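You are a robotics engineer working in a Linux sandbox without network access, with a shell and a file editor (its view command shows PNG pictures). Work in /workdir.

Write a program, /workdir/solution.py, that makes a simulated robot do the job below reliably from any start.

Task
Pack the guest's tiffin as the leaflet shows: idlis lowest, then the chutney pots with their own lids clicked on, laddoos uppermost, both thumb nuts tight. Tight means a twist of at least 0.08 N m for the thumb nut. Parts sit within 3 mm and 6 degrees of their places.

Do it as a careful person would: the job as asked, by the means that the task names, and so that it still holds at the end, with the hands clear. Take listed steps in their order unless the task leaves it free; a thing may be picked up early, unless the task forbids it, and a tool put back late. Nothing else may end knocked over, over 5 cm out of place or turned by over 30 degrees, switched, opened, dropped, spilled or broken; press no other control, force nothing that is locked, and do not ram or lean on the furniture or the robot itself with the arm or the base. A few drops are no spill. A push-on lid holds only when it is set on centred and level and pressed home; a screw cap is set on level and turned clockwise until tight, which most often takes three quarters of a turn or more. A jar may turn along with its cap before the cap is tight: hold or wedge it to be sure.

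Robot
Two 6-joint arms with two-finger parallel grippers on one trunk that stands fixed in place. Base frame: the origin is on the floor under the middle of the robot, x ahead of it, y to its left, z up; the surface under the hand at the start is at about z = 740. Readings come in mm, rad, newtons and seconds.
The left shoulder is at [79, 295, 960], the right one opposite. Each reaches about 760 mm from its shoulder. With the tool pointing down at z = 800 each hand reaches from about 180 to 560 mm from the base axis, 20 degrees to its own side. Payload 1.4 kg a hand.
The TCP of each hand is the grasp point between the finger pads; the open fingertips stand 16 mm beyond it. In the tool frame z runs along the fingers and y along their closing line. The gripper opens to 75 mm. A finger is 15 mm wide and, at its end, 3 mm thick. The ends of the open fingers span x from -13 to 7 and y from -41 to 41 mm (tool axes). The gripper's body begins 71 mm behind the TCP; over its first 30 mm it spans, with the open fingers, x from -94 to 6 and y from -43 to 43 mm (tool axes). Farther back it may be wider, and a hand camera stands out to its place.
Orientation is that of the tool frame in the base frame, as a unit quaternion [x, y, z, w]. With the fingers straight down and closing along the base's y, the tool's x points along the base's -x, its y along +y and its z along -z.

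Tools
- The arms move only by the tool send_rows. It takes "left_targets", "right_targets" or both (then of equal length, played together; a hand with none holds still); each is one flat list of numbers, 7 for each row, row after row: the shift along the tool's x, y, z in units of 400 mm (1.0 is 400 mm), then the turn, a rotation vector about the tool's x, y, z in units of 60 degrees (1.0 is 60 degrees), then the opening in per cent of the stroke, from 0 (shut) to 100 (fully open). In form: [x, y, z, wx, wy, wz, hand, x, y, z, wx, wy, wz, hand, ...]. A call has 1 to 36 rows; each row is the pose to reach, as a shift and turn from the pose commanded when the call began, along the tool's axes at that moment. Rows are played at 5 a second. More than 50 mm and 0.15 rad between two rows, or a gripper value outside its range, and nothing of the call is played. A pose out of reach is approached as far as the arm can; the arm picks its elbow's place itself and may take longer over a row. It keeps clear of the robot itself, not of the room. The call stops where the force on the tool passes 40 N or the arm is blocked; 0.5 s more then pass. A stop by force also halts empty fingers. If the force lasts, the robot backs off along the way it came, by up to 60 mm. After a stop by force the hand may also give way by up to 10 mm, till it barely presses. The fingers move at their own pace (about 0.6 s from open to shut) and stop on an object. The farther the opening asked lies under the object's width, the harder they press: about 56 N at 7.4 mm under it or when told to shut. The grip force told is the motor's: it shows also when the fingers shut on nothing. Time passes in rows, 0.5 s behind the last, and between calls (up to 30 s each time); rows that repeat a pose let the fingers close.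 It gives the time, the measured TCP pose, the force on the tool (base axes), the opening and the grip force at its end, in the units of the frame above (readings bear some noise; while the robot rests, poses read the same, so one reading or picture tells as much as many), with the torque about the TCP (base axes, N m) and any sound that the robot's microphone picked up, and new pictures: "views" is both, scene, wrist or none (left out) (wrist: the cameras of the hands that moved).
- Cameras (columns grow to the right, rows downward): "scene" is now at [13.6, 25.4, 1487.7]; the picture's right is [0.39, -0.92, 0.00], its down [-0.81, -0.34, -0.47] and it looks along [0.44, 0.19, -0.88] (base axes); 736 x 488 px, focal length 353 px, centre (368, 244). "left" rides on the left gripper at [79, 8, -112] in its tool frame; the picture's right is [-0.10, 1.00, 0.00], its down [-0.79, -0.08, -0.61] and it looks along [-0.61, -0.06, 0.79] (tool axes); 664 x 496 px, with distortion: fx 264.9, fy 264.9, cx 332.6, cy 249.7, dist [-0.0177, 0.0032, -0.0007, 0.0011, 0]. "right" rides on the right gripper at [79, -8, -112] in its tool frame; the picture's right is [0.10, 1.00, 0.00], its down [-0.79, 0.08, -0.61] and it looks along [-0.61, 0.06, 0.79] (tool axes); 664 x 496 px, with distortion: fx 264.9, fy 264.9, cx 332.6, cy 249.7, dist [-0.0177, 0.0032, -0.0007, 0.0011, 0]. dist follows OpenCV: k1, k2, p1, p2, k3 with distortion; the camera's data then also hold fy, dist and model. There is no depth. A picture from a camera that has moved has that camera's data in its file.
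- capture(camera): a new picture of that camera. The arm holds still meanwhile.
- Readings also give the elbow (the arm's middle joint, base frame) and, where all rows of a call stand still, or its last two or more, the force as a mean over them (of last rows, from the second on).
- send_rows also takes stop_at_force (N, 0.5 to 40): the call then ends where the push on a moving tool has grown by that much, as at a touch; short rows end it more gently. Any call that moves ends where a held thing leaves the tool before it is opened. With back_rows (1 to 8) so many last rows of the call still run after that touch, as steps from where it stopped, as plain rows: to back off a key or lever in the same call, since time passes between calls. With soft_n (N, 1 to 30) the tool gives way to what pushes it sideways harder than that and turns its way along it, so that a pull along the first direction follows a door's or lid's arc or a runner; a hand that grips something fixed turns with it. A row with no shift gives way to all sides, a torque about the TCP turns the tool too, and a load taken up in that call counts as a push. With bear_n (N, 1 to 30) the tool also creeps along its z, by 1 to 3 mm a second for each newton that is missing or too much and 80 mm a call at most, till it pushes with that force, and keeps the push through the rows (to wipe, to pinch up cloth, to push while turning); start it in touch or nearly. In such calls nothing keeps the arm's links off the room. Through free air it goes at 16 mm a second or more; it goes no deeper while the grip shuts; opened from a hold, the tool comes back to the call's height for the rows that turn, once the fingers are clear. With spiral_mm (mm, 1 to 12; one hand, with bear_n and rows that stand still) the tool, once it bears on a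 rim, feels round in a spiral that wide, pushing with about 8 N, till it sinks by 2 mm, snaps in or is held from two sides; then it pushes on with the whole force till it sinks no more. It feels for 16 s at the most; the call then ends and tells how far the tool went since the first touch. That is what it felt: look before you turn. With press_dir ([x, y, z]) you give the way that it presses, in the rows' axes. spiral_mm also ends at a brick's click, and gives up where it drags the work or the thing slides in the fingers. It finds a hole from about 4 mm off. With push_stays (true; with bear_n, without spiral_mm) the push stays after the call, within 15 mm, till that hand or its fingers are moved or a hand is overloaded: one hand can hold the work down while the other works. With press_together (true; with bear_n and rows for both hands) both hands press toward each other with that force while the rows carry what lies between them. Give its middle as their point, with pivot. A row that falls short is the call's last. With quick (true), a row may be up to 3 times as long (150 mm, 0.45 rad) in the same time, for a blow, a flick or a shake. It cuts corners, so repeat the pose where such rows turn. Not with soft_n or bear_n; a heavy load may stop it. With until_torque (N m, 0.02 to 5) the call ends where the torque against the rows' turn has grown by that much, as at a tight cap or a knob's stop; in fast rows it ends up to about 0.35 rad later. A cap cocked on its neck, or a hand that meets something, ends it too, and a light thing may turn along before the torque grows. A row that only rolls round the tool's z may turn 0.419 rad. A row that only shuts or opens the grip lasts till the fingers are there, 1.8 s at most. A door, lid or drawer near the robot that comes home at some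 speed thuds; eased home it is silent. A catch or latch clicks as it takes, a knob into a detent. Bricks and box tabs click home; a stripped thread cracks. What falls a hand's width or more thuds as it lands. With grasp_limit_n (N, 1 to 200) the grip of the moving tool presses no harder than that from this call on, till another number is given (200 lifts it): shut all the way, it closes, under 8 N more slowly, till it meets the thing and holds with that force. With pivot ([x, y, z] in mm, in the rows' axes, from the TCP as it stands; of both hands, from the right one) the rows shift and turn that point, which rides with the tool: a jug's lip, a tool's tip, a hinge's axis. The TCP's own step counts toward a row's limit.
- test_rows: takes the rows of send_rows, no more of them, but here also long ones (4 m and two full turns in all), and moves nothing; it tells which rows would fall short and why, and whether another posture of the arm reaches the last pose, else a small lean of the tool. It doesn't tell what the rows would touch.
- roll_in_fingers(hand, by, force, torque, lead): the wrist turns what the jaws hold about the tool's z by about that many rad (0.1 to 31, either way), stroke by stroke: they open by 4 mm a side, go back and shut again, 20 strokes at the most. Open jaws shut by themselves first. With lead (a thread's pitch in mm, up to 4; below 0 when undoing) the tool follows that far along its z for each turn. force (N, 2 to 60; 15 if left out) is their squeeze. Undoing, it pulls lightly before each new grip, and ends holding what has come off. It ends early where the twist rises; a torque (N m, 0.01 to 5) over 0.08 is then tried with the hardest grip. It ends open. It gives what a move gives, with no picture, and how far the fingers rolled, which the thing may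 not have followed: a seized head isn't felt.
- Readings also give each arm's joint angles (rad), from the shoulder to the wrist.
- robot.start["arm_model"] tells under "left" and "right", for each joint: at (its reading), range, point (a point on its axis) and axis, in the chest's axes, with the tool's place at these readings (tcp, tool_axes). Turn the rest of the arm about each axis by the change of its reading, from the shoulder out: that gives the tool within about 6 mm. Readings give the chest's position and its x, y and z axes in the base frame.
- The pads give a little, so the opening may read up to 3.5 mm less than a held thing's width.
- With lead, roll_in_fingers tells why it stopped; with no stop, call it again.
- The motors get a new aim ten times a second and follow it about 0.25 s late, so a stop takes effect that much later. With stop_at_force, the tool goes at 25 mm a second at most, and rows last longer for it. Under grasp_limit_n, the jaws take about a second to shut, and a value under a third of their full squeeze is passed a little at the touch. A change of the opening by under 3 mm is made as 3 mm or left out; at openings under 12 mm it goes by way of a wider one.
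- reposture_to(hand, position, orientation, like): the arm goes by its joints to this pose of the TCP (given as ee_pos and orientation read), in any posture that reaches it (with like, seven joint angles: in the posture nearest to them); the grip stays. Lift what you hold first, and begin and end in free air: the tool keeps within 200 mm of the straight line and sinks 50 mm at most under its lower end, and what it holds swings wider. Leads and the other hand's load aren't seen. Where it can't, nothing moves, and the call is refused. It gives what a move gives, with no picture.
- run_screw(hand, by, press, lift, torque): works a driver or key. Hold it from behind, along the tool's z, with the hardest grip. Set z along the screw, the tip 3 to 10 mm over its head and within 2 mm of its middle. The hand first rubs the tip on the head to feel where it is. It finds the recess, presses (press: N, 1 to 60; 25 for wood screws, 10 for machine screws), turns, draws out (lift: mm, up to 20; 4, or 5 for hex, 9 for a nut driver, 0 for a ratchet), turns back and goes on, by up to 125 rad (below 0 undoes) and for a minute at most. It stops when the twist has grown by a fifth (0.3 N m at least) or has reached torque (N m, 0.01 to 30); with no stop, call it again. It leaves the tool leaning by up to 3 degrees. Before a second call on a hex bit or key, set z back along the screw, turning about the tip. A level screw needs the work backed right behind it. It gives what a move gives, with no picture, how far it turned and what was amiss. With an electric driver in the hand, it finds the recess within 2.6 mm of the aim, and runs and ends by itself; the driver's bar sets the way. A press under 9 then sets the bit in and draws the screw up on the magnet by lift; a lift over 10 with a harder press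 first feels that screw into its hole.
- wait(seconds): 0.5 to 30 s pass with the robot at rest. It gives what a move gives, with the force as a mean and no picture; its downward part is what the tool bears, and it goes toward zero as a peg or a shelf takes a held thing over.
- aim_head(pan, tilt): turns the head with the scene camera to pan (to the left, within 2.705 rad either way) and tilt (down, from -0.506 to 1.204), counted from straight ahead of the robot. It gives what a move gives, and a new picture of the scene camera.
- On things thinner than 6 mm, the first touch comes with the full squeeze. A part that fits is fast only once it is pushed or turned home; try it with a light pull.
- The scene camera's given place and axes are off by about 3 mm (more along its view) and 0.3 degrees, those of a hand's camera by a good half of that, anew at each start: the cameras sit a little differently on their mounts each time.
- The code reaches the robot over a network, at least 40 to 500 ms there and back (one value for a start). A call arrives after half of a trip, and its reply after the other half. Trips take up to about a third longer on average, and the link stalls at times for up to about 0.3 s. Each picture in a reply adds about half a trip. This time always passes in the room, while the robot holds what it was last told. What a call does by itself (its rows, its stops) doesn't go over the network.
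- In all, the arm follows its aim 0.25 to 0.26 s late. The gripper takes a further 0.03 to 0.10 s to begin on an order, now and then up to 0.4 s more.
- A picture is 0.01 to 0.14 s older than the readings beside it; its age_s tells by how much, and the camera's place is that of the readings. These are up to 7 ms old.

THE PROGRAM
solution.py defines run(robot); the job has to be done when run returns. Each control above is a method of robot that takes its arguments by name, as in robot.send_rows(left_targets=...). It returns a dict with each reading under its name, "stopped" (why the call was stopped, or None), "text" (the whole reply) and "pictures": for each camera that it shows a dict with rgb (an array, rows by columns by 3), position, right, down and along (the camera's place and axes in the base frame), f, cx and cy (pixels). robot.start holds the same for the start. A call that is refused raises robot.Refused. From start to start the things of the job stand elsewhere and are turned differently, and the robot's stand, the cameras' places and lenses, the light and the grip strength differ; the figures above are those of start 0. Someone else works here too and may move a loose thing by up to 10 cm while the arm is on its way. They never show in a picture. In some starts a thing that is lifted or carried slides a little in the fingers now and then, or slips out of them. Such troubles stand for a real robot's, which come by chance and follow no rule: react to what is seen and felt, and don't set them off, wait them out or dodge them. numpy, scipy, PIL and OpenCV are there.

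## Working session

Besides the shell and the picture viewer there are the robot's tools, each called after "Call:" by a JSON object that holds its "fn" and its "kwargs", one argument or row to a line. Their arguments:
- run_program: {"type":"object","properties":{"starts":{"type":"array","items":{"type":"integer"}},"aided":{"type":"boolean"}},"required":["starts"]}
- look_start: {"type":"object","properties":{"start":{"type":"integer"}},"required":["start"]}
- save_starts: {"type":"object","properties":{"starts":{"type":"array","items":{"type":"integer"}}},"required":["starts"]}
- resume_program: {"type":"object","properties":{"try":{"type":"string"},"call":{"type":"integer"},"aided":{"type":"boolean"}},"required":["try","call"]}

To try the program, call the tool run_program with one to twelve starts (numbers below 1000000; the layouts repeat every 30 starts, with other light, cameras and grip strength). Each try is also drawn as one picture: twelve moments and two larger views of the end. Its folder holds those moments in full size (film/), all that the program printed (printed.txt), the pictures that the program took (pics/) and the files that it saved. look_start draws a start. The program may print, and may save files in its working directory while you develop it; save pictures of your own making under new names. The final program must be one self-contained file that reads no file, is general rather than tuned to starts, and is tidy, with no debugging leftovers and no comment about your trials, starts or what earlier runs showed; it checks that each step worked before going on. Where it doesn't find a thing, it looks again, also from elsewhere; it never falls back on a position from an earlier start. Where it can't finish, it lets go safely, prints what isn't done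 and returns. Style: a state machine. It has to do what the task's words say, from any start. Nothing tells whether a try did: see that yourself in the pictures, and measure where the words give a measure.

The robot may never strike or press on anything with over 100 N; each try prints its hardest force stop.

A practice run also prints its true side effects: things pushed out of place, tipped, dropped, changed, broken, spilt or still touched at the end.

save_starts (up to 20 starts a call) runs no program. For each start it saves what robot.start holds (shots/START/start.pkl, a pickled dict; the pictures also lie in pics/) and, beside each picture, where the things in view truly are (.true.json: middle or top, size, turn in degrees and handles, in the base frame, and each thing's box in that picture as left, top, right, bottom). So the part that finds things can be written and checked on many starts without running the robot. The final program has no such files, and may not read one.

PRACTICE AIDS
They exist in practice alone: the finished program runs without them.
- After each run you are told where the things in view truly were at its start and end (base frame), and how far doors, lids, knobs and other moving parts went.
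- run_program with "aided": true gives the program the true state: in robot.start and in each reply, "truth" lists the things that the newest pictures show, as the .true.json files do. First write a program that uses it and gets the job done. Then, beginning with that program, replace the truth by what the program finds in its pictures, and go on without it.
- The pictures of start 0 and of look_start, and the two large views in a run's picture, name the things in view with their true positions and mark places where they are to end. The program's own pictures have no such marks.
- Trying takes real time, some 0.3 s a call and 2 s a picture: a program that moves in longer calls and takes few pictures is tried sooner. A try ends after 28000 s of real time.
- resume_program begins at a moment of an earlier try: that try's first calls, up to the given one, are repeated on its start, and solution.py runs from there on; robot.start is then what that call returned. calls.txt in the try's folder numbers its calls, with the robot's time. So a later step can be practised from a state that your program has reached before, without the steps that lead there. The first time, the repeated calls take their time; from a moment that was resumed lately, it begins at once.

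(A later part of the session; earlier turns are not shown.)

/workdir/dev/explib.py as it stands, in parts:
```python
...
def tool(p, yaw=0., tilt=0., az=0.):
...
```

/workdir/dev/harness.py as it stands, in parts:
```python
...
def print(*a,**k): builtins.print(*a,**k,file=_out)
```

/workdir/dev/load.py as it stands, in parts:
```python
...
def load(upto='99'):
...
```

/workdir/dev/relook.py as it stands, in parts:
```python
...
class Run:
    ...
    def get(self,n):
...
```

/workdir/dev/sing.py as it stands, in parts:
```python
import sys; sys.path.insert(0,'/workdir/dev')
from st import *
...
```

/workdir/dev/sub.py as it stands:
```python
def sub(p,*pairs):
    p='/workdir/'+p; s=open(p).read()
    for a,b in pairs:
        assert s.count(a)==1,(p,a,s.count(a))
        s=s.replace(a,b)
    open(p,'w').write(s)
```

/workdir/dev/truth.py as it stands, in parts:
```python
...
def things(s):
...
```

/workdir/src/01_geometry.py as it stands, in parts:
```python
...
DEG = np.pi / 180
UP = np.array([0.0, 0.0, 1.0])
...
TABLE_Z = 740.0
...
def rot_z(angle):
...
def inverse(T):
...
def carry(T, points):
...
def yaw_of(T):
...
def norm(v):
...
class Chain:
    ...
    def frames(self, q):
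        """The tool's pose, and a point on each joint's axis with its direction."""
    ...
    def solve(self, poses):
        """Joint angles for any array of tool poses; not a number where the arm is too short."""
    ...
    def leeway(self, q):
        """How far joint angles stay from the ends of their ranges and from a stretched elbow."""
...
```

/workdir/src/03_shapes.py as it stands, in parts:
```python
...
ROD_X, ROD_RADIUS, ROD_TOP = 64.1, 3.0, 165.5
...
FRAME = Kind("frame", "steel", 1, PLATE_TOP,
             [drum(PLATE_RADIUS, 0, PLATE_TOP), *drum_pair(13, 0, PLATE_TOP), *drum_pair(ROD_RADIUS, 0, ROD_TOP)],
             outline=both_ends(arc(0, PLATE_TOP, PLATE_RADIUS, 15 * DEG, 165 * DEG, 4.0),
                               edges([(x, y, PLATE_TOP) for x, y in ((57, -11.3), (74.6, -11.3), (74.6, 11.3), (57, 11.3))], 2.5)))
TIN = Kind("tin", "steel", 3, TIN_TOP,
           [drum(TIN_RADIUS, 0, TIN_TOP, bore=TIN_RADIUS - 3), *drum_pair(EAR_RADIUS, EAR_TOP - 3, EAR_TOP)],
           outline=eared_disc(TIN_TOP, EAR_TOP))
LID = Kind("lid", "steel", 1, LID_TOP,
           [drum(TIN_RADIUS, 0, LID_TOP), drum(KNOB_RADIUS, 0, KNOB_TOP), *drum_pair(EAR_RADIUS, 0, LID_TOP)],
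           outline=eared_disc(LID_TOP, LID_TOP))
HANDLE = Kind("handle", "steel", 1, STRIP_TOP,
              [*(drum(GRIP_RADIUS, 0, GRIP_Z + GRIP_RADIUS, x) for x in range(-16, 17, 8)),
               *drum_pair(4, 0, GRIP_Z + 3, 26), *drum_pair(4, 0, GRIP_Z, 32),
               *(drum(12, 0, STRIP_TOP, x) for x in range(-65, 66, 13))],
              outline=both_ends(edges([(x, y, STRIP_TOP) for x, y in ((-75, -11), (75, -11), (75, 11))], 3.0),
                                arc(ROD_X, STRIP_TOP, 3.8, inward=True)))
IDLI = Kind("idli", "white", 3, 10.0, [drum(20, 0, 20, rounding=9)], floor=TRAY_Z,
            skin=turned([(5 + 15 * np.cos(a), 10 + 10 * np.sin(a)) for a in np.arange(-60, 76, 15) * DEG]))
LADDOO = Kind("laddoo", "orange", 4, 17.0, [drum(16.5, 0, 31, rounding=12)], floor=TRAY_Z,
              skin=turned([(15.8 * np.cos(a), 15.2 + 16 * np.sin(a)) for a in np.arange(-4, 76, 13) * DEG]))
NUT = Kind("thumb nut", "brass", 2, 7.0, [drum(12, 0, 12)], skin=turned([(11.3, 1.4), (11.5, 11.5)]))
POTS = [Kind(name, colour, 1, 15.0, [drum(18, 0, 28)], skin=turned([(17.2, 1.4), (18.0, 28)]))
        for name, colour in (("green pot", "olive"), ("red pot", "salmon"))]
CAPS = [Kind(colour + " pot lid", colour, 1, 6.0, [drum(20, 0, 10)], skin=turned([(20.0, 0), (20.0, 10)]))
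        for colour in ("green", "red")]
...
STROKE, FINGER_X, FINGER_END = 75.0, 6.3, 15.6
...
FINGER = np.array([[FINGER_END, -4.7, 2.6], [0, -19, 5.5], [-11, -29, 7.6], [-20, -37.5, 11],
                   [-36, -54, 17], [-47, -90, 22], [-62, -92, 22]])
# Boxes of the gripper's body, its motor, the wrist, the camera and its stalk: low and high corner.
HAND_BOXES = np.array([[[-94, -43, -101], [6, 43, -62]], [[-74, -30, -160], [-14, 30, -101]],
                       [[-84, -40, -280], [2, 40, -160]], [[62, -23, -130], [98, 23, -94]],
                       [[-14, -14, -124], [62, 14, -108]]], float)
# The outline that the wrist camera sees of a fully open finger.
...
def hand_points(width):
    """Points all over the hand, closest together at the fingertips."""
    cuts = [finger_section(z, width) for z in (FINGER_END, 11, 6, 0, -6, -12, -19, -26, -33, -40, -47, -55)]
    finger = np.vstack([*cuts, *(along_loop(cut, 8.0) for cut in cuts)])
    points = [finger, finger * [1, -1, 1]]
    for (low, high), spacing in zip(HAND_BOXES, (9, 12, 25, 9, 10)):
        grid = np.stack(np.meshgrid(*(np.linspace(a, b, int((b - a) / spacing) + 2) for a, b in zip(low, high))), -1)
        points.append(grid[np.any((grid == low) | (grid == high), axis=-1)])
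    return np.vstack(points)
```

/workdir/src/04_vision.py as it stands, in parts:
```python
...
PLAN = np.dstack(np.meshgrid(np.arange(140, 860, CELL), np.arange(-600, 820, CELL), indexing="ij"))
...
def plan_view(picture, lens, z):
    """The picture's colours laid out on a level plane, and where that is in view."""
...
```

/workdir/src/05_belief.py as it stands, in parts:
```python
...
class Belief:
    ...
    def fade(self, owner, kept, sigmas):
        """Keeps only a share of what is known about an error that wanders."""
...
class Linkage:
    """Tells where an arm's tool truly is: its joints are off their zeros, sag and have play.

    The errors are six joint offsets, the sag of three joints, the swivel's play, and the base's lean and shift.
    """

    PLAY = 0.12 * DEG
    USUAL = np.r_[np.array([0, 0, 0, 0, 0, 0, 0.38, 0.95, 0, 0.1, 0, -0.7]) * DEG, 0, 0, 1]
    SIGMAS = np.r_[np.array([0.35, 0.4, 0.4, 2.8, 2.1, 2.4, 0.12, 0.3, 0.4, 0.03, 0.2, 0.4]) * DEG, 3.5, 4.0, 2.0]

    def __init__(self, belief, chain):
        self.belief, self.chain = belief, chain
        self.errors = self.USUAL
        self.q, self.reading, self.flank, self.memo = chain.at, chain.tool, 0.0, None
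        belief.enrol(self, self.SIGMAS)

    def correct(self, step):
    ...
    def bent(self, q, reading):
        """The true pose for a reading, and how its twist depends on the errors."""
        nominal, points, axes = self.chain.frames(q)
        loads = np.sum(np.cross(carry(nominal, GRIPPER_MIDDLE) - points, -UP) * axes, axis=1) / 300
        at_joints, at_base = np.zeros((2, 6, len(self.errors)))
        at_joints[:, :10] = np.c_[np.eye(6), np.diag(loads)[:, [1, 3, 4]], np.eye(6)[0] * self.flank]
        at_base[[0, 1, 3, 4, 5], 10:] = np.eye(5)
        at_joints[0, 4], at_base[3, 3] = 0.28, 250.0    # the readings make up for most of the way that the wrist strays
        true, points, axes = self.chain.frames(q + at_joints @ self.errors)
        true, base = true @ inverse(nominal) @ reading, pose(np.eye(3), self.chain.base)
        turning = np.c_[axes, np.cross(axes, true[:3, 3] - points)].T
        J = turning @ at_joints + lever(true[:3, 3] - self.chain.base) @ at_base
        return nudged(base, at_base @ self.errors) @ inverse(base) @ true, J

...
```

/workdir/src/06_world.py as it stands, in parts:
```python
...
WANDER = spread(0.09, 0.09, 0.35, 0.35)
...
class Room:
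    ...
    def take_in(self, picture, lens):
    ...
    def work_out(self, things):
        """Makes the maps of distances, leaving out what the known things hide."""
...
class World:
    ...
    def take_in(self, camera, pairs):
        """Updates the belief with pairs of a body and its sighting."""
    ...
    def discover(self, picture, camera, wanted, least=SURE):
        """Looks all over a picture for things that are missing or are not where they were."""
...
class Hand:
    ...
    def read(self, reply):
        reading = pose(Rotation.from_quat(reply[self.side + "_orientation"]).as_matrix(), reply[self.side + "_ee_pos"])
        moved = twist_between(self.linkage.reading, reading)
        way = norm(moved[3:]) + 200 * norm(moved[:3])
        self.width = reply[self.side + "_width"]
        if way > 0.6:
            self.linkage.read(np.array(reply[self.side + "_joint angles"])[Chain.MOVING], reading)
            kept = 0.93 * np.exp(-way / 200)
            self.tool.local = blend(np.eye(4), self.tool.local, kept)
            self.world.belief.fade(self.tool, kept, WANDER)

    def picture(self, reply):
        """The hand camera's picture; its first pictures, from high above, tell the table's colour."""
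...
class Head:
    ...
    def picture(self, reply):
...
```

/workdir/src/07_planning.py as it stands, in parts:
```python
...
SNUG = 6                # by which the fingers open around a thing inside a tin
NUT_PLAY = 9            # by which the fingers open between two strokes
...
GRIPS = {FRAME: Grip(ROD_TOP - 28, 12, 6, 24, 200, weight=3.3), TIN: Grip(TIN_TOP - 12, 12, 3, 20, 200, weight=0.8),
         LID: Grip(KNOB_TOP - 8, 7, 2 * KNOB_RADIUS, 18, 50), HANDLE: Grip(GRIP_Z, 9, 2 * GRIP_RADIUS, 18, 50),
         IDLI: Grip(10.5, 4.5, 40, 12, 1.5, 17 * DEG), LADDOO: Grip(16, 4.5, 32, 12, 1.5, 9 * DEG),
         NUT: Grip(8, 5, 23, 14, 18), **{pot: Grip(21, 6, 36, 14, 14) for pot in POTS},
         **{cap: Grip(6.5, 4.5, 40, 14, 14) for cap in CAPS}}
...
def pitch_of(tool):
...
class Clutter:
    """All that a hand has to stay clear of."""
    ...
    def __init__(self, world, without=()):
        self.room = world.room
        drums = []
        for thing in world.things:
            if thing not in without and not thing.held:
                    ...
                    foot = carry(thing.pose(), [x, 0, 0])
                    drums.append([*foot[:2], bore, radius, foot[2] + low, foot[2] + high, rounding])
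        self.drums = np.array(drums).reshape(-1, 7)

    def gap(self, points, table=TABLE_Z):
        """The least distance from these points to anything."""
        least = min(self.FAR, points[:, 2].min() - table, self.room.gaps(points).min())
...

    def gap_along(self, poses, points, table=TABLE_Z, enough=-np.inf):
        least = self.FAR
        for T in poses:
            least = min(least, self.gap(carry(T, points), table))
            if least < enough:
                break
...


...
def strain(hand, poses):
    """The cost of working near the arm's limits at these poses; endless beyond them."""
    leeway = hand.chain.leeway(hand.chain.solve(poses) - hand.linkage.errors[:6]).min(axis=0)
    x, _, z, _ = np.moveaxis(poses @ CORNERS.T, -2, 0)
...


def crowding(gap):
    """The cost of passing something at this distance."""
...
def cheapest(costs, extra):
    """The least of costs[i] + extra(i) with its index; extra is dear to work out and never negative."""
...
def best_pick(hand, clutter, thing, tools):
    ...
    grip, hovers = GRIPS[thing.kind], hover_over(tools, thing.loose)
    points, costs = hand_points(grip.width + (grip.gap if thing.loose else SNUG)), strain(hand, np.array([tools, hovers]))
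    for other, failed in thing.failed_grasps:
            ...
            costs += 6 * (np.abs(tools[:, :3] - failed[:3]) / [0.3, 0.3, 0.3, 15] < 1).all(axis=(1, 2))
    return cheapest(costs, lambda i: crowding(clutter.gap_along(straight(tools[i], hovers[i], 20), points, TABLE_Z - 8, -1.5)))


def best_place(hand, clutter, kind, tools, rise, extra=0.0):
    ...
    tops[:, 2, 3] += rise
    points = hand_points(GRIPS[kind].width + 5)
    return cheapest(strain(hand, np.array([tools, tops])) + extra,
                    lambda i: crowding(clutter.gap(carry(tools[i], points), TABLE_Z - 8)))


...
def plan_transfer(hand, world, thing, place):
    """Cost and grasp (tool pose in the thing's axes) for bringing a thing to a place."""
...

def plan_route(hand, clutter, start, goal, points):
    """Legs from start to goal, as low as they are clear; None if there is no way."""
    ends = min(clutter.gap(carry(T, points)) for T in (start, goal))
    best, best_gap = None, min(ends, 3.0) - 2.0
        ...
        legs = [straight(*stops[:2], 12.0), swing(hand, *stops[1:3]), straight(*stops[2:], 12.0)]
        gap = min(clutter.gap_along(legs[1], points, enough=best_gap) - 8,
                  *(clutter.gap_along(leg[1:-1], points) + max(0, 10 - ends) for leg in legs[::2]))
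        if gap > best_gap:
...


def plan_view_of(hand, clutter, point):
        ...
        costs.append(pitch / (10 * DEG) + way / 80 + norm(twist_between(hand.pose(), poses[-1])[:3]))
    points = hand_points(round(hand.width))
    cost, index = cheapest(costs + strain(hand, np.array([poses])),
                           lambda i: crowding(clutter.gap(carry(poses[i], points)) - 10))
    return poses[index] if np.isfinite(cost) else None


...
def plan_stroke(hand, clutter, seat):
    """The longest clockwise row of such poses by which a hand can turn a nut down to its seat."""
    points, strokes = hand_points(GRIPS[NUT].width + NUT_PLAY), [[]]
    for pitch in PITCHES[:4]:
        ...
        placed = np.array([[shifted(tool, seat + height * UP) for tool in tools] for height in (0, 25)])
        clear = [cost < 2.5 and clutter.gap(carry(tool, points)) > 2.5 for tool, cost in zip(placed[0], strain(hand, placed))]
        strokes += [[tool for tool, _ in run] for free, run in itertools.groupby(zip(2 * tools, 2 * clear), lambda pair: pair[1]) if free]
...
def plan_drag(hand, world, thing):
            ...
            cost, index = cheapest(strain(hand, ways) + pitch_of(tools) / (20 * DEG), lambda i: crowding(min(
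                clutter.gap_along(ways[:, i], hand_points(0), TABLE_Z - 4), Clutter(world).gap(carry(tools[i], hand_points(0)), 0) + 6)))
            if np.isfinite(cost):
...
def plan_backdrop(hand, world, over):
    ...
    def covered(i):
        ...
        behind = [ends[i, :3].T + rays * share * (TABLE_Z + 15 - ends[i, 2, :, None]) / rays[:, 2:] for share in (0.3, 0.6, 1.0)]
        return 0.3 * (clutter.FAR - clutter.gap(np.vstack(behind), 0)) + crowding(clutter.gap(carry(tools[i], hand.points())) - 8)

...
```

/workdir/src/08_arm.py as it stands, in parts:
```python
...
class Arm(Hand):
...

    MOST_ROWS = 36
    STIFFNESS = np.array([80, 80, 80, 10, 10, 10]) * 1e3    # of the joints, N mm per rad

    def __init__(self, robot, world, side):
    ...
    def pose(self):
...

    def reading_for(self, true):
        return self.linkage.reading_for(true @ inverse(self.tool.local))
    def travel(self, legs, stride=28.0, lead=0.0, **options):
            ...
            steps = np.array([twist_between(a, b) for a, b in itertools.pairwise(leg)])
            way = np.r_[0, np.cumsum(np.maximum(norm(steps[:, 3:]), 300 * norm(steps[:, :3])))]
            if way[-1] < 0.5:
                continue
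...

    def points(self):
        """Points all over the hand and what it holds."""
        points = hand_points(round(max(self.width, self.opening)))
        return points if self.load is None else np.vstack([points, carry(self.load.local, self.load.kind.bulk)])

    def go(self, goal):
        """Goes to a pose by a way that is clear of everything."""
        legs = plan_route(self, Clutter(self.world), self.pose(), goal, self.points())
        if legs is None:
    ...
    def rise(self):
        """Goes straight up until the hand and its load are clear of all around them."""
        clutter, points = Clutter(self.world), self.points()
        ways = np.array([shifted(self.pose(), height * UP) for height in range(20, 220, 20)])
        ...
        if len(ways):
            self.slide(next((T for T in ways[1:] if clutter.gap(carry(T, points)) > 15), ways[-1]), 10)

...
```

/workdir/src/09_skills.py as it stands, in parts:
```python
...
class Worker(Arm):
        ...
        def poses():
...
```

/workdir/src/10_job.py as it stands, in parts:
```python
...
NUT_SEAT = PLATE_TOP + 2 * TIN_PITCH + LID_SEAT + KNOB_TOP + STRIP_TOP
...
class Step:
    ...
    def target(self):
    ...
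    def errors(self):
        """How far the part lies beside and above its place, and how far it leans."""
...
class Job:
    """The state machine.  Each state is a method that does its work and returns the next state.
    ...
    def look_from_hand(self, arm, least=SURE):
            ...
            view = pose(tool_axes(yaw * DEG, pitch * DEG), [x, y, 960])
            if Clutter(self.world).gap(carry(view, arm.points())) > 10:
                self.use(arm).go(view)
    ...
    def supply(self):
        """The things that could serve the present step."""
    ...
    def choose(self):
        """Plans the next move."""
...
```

```bash
cd /workdir && python3 - <<'E'
import sys; sys.path.insert(0,'/workdir/dev')
from sub import sub
sub('src/03_shapes.py',
("""HAND_BOXES = np.array([[[-94, -43, -101], [6, 43, -62]], [[-74, -30, -160], [-14, 30, -101]],
                       [[-84, -40, -280], [2, 40, -160]], [[62, -23, -130], [98, 23, -94]],
                       [[-14, -14, -124], [62, 14, -108]]], float)""",
"""HAND_BOXES = np.array([[[-94, -44.5, -101], [6, 44.5, -62]], [[-74, -30, -160], [-14, 30, -101]],
                       [[-84, -40, -280], [2, 40, -160]], [[62, -29, -130], [98, 29, -94]],
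                       [[-14, -19, -124], [62, 19, -108]]], float)
PALM, FOREARM_RADIUS = np.array([[-92, -44.5, -62], [6, 44.5, -49]], float), 42.0"""),
("""    return np.vstack(points)
""","""    return np.vstack(points)


class Shape:
    \"\"\"An arm's bulk: its hand at one opening, and what that holds.\"\"\"

    def __init__(self, hand, width, load=None):
        self.chain, self.width = hand.chain, width
        self.points = hand_points(round(width))
        if load is not None:
            self.points = np.vstack([self.points, carry(load.local, load.kind.bulk)])

    def distance(self, tool, points):
        \"\"\"The least distance of points in the room from the solid hand and forearm.\"\"\"
        local = carry(inverse(tool), points)
        x, y, z = local.T
        back, thickness = (np.interp(-z, -FINGER[:, 0], column) for column in FINGER.T[1:])
        y = np.abs(y) - self.width / 2
        finger = np.maximum([back - x, -y, z - FINGER_END], [x - FINGER_X, y - thickness, FINGER[-1, 0] - z]).T
        beyond = np.array([finger] + [np.maximum(low - local, local - high) for low, high in (*HAND_BOXES, PALM)])
        least = (norm(np.maximum(beyond, 0)) + np.minimum(beyond.max(axis=-1), 0)).min()
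        if tool[2, 3] - 240 * tool[2, 2] < points[:, 2].max() + 90 and np.isfinite(q := self.chain.solve(tool)).all():
            elbow, wrist = self.chain.frames(q)[1][2:4]
            least = min(least, norm(points - np.linspace(elbow, wrist, 12)[:, None]).min() - FOREARM_RADIUS)
        return least
"""))
sub('src/05_belief.py',
("""    def reading_for(self, true):""","""    def postures(self, poses):
        \"\"\"For any array of true poses, the joint angles as they truly are and as they will read.\"\"\"
        moved = np.array(poses)
        moved[..., :3, 3] -= self.errors[12:] + [self.WRIST_LEVER * self.errors[3], 0, 0]
        return np.array([self.chain.solve(poses), self.chain.solve(moved) - self.errors[:6]])

    def straying(self, poses):
        \"\"\"How far the elbow is off its reading there; this grows as the arm stretches out.\"\"\"
        true, read = self.postures(poses)[..., 2]
        return np.nan_to_num(true - read, nan=0.4)

    def reading_for(self, true):"""),
("at_base[3, 3] = 0.28, 250.0    # the readings make up for most of the way that the wrist strays",
 "at_base[3, 3] = 0.28, self.WRIST_LEVER"),
("    PLAY = 0.12 * DEG\n","    PLAY = 0.12 * DEG\n    WRIST_LEVER = 250.0     # the readings make up for most of the way that the wrist strays\n"))
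sub('src/06_world.py',
("            self.world.belief.fade(self.tool, kept, WANDER)","""            stretched = 1 + min(self.linkage.straying(self.linkage.pose()) / 0.13, 3) ** 2
            self.world.belief.fade(self.tool, kept, WANDER * np.repeat([1, stretched], 3))"""))
sub('src/07_planning.py',
("""        self.drums = np.array(drums).reshape(-1, 7)
""","""        self.drums = np.array(drums).reshape(-1, 7)
        self.rods = [[x, y, z] for x, y, _, radius, low, high, _ in drums if radius == ROD_RADIUS
                     for z in np.arange(high - ROD_RADIUS, low, -4)]
"""),
("""    def gap_along(self, poses, points, table=TABLE_Z, enough=-np.inf):
        least = self.FAR
        for T in poses:
            least = min(least, self.gap(carry(T, points), table))
""","""    def gap_at(self, tool, shape, table=TABLE_Z):
        \"\"\"The same for an arm at a pose.  The rods are so thin that they could pass between its points.\"\"\"
        gap = self.gap(carry(tool, shape.points), table)
        return min(gap, shape.distance(tool, np.array(self.rods)) - ROD_RADIUS) if self.rods else gap

    def gap_along(self, poses, shape, table=TABLE_Z, enough=-np.inf):
        least = self.FAR
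        for T in poses:
            least = min(least, self.gap_at(T, shape, table))
"""),
("hand.chain.leeway(hand.chain.solve(poses) - hand.linkage.errors[:6]).min(axis=0)","hand.chain.leeway(hand.linkage.postures(poses)).min(axis=(0, 1))"),
("points, costs = hand_points(grip.width + (grip.gap if thing.loose else SNUG)), strain","shape, costs = Shape(hand, grip.width + (grip.gap if thing.loose else SNUG)), strain"),
("hovers[i], 20), points, TABLE_Z - 8, -1.5)))","hovers[i], 20), shape, TABLE_Z - 8, -1.5)))"),
("    points = hand_points(GRIPS[kind].width + 5)\n","    shape = Shape(hand, GRIPS[kind].width + 5)\n"),
("crowding(clutter.gap(carry(tools[i], points), TABLE_Z - 8)))","crowding(clutter.gap_at(tools[i], shape, TABLE_Z - 8)))"),
("def plan_route(hand, clutter, start, goal, points):","def plan_route(hand, clutter, start, goal, shape):"),
("ends = min(clutter.gap(carry(T, points)) for T in (start, goal))","ends = min(clutter.gap_at(T, shape) for T in (start, goal))"),
("clutter.gap_along(legs[1], points, enough","clutter.gap_along(legs[1], shape, enough"),
("clutter.gap_along(leg[1:-1], points)","clutter.gap_along(leg[1:-1], shape)"),
("""    points = hand_points(round(hand.width))
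    cost, index = cheapest(costs + strain(hand, np.array([poses])),
                           lambda i: crowding(clutter.gap(carry(poses[i], points)) - 10))""",
"""    cost, index = cheapest(costs + strain(hand, np.array([poses])), lambda i: crowding(clutter.gap_at(poses[i], hand.shape()) - 10))"""),
("points, strokes = hand_points(GRIPS[NUT].width + NUT_PLAY), [[]]","shape, strokes = Shape(hand, GRIPS[NUT].width + NUT_PLAY), [[]]"),
("clutter.gap(carry(tool, points)) > 2.5","clutter.gap_at(tool, shape) > 2.5"),
("clutter.gap_along(ways[:, i], hand_points(0), TABLE_Z - 4), Clutter(world).gap(carry(tools[i], hand_points(0)), 0) + 6)))",
 "clutter.gap_along(ways[:, i], Shape(hand, 0), TABLE_Z - 4), Clutter(world).gap_at(tools[i], Shape(hand, 0), 0) + 6)))"),
("crowding(clutter.gap(carry(tools[i], hand.points())) - 8)","crowding(clutter.gap_at(tools[i], hand.shape()) - 8)"))
sub('src/08_arm.py',
("""    def points(self):
        \"\"\"Points all over the hand and what it holds.\"\"\"
        points = hand_points(round(max(self.width, self.opening)))
        return points if self.load is None else np.vstack([points, carry(self.load.local, self.load.kind.bulk)])
""","""    def shape(self):
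        return Shape(self, max(self.width, self.opening), self.load)
"""),
("goal, self.points())","goal, self.shape())"),
("clutter, points = Clutter(self.world), self.points()","clutter, shape = Clutter(self.world), self.shape()"),
("clutter.gap(carry(T, points)) > 15","clutter.gap_at(T, shape) > 15"),
("""            way = np.r_[0, np.cumsum(np.maximum(norm(steps[:, 3:]), 300 * norm(steps[:, :3])))]
""","""            way = np.r_[0, np.cumsum(np.max([norm(steps[:, 3:]), 300 * norm(steps[:, :3]),
                                             stride * np.abs(np.diff(self.linkage.straying(leg))) / self.STRAY_PACE], axis=0))]
"""),
("    MOST_ROWS = 36\n","    MOST_ROWS = 36\n    STRAY_PACE = 0.014      # rad a row: the readings cannot follow a faster change of the elbow's error\n"))
sub('src/10_job.py',("Clutter(self.world).gap(carry(view, arm.points())) > 10","Clutter(self.world).gap_at(view, arm.shape()) > 10"))
E
grep -n "points()\|hand_points" src/*.py | cut -c1-120
cat > dev/dry30.py <<'E'
# plan the whole job from truth for the given layouts
import sys,time; sys.path.insert(0,'/workdir/dev')
from load import *; import load as LD; sol=LD.load(); from sol import *
from truth import things
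NAMES={'tiffin frame':FRAME,'tiffin tin':TIN,'tiffin lid':LID,'tiffin handle':HANDLE,'small idli':IDLI,'laddoo':LADDOO,'thumb nut':NUT,'green chutney pot':POTS[0],'red chutney pot':POTS[1],'green pot lid':CAPS[0],'red pot lid':CAPS[1]}
SHORT={'frame':'F','tin':'T','idli':'i','laddoo':'d','lid':'L','handle':'H','thumb nut':'n','green pot':'gp','red pot':'rp','green pot lid':'gc','red pot lid':'rc'}
class R: pass
def made(s,off=0):
    r=R(); r.start=pickle.load(open(f'/workdir/shots/{s}/start.pkl','rb')); job=Job(r); w=job.world
    for t in things(s):
        k=NAMES.get(t['name']); th=next((m for m in w.missing if m.kind is k),None)
        if th: w.missing.remove(th); w.things.append(th); th.local=pose(rot_z(t['yaw']*DEG),[*t['centre'][:2],k.floor])
    p=job.head.picture(r.start); w.discover(p,job.head.camera,w.missing,0.6) if w.missing else 0
    w.room.take_in(p,job.head.camera.pose()); w.room.bare|=~plan_view(p,job.head.camera.pose(),745)[1]&(PLAN[...,0]>200)&(PLAN[...,0]<640)&(PLAN[...,1]<640); w.room.work_out(w.things)
    for a in job.arms: a.linkage.errors=a.linkage.errors.copy(); a.linkage.errors[3]=off*DEG
    return job
def dry(job):
    o=[]; t0=time.time()
    for n in range(45):
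        st=job.step
        if st is None: break
        if not st.done and not job.supply(): o.append('(no %s)'%SHORT[st.kind.name]); job.steps.remove(st); job.steps[:]=[s for s in job.steps if s.base is not st]; job.loose_nuts[:]=[s for s in job.loose_nuts if s is not st]; continue
        try: s=job.choose()
        except Setback as e: o.append('SETBACK %s'%e); break
        m=job.move
        if s==job.tighten:
            seat=st.target()[:3,3]+(NUT_SEAT-st.place[2,3])*UP
            o.append('s%d'%max(len(plan_stroke(a,Clutter(job.world,[st.thing]),seat)) for a in job.arms)); job.loose_nuts.remove(st); continue
        if s==job.drag: o.append('DRAG-'+SHORT[m.thing.kind.name]); m.thing.local=m.spot; continue
        if s!=job.fetch: continue
        T=m.spot if m.spot is not None else st.target()
        c=plan_transfer(m.arm,job.world,m.thing,T)[0]
        o.append('%s%s:%s%.0f/%.0f'%('*' if m.spot is not None else '',SHORT[m.thing.kind.name],m.arm.side[0],pitch_of(m.grasp)/DEG,c)+('@%d,%d,%d'%(*T[:2,3],round(yaw_of(T)/DEG)) if m.thing.kind is FRAME else ''))
        if m.spot is not None or st.base is None: m.thing.local=T
        else: m.thing.parent=st.base.thing; m.thing.local=st.place
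        if m.spot is None: st.thing=m.thing; st.done=True
    return ' '.join(o)+' %.0fs'%(time.time()-t0)
if __name__=='__main__':
    for a in sys.argv[1:]:
        s,*off=a.split(':'); print(a,dry(made(int(s),float(off[0]) if off else 0)),flush=True)
E
export OMP_NUM_THREADS=1; timeout 570 python3 dev/dry30.py 0 7 1 20 > /tmp/s1.txt 2>&1 & timeout 570 python3 dev/dry30.py 21 2 10 14 > /tmp/s2.txt 2>&1; wait; cat /tmp/s1.txt /tmp/s2.txt
```

```text
src/03_shapes.py:154:def hand_points(width):
src/03_shapes.py:170:        self.points = hand_points(round(width))
0 *H:r16/1 *rc:l0/1 F:l0/0@310,30,90 T:l16/2 i:r8/19 i:r39/23 i:r0/7 T:l16/2 gp:r0/3 rp:r0/4 gc:l0/3 rc:l16/4 T:l32/2 d:l0/4 d:l45/7 d:r32/7 d:r32/15 L:l32/6 H:r8/1 n:l0/1 n:l16/2 s13 s20 58s
7 *H:r16/1 F:l8/0@370,90,60 T:l16/2 i:r32/28 i:r39/23 i:r39/16 T:l32/3 gp:l0/3 rp:r45/4 gc:r45/6 rc:l16/4 (no T) L:l39/6 H:r24/2 n:l0/2 n:r16/2 s15 s19 25s
1 *n:r0/1 *rc:r0/1 F:l8/1@340,0,75 T:l16/2 i:l39/25 i:r39/23 i:r24/16 T:l24/2 gp:r0/2 rp:r0/2 gc:r0/3 rc:r0/3 SETBACK neither hand can take the tin 29s
20 *gp:l24/2 F:l8/0@310,-30,90 T:l16/2 i:r16/19 i:r0/22 i:r16/10 T:l16/2 gp:r0/2 rp:r24/4 gc:r0/3 rc:l24/5 T:l16/2 d:r0/3 d:l45/7 d:r32/7 d:r32/15 SETBACK neither hand can take the lid 49s
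21 *n:r0/1 F:l16/1@400,10,90 T:l16/2 i:r16/20 i:r39/24 i:r24/19 T:l24/3 gp:r8/3 rp:l39/3 gc:l8/3 rc:l16/4 T:l16/3 d:r45/5 d:l45/7 d:r45/7 d:r32/15 L:l8/5 H:r16/1 n:l0/1 n:r0/2 s15 s15 48s
2 *H:r8/12 F:l0/0@370,160,60 T:l16/2 i:l32/20 i:l0/24 i:l45/21 T:l16/2 gp:l0/1 rp:l51/11 gc:l0/3 (no rc) T:l16/2 d:l0/3 d:l8/10 d:l45/7 d:l32/15 L:l24/5 H:l16/1 n:l39/3 n:r45/9 s16 s15 62s
10 *gp:l0/1 *rp:l16/2 F:l8/1@320,-80,90 T:l16/2 i:r16/19 i:r39/23 i:r32/23 T:l16/2 gp:l8/6 rp:l32/3 gc:r0/3 rc:r16/4 T:l51/5 d:r0/3 d:l45/7 d:l32/7 d:r32/15 L:l45/7 H:l16/1 n:r0/1 n:r0/1 s19 s15 56s
14 F:l8/0@390,0,90 T:l16/2 i:r16/20 i:r32/25 i:r24/17 T:l16/2 gp:l16/5 rp:r39/3 gc:r8/3 rc:r16/4 T:l16/2 d:r45/5 d:l45/7 d:r45/8 (no d) L:l51/20 H:l16/1 n:l0/2 n:l24/2 s15 s15 35s
```

```bash
cd /workdir && python3 - <<'E'
from PIL import Image
import glob
fs=sorted(glob.glob('runs/021_start0/film/*.png')); print(fs); print(Image.open(fs[3]).size)
E
```

```text
['runs/021_start0/film/00_0s.png', 'runs/021_start0/film/01_103s.png', 'runs/021_start0/film/02_334s.png', 'runs/021_start0/film/03_633s.png', 'runs/021_start0/film/04_852s.png', 'runs/021_start0/film/05_1086s.png', 'runs/021_start0/film/06_1313s.png', 'runs/021_start0/film/07_1399s.png', 'runs/021_start0/film/08_1553s.png', 'runs/021_start0/film/09_1629s.png', 'runs/021_start0/film/10_1860s.png', 'runs/021_start0/film/11_2002s.png']
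(640, 400)
```

View /workdir/runs/021_start0/film.png

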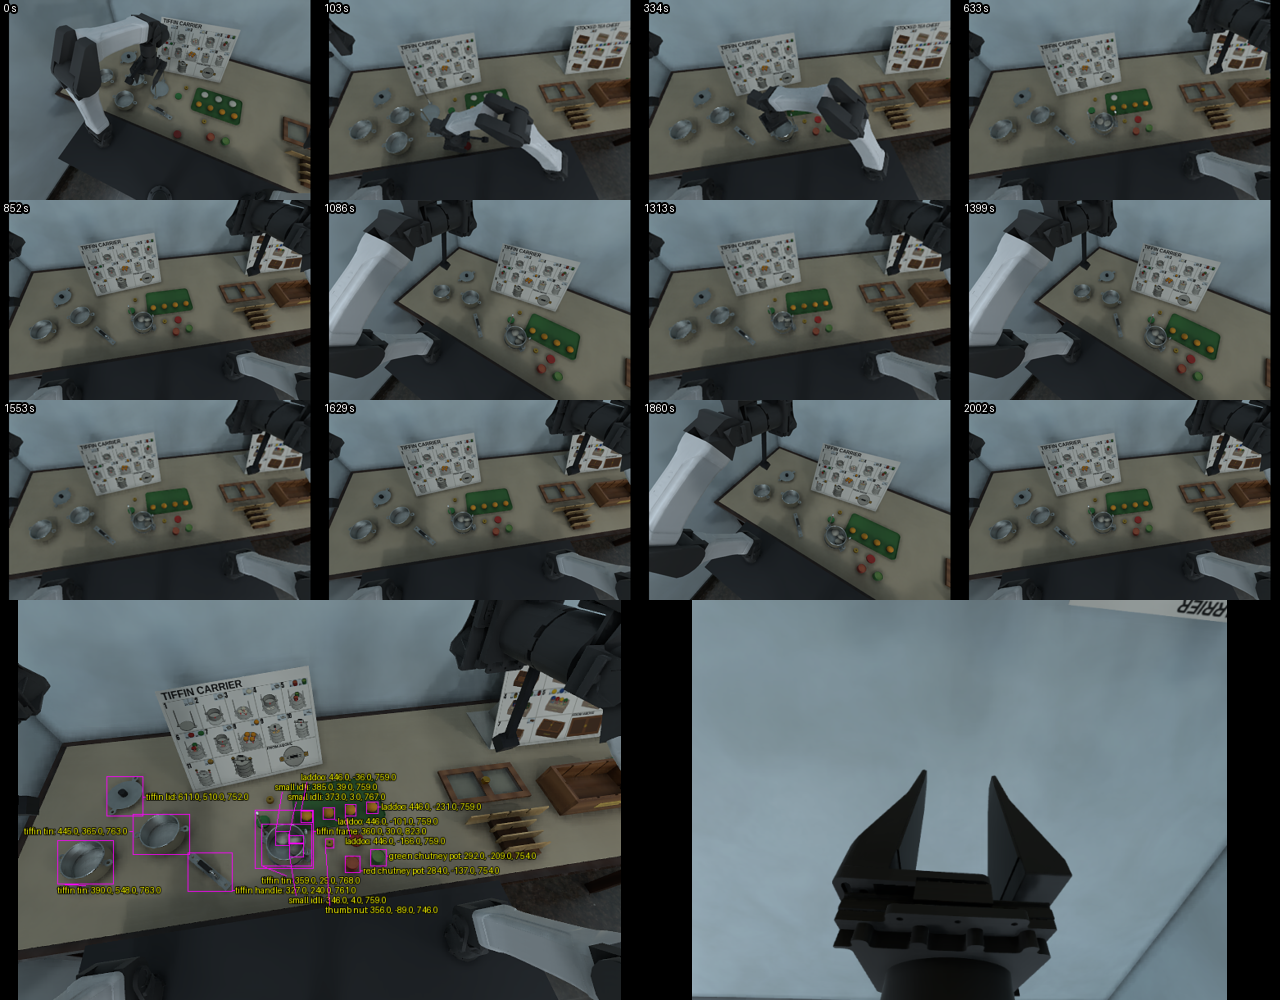

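```bash
cd /workdir && wc -l src/*.py dev/*.py && ls runs | tail -20
```

```text
   180 src/01_geometry.py
   188 src/03_shapes.py
   310 src/04_vision.py
   183 src/05_belief.py
   353 src/06_world.py
   374 src/07_planning.py
   155 src/08_arm.py
   242 src/09_skills.py
   291 src/10_job.py
    44 dev/ba.py
    11 dev/body1.py
    53 dev/cal1.py
    31 dev/cal2.py
    33 dev/cal3.py
    27 dev/colours.py
    27 dev/det1.py
    30 dev/dry.py
    40 dev/dry30.py
    37 dev/e1.py
    33 dev/e2.py
    41 dev/e3.py
    45 dev/e4.py
    36 dev/e5.py
    48 dev/e6.py
    32 dev/e7.py
    17 dev/e8.py
    26 dev/edge1.py
    45 dev/explib.py
    15 dev/flakes.py
    13 dev/fr1.py
    80 dev/gp.py
    25 dev/gp_data.py
    51 dev/harness.py
    63 dev/hooks.py
    69 dev/kin.py
    15 dev/lagfit.py
    20 dev/load.py
    10 dev/lp.py
     7 dev/mo.py
    12 dev/mont.py
    21 dev/plot.py
    17 dev/pnp.py
    23 dev/relook.py
    31 dev/rep2.py
    46 dev/replay.py
    24 dev/simplan.py
    39 dev/sing.py
     4 dev/st.py
    21 dev/stiff.py
     6 dev/sub.py
     8 dev/truth.py
   109 dev/x1.py
     7 dev/x2.py
    89 dev/x3.py
    28 dev/x4.py
  3785 total
011_start2
012_start28
013_start28
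014_start20
015_start0
015_start21
016_start0
016_start2
016_start21
016_start7
017_start0
018_start21
019_start2
020_start2
021_start0
021_start20
021_start21
021_start7
022_start7
023_start0
```

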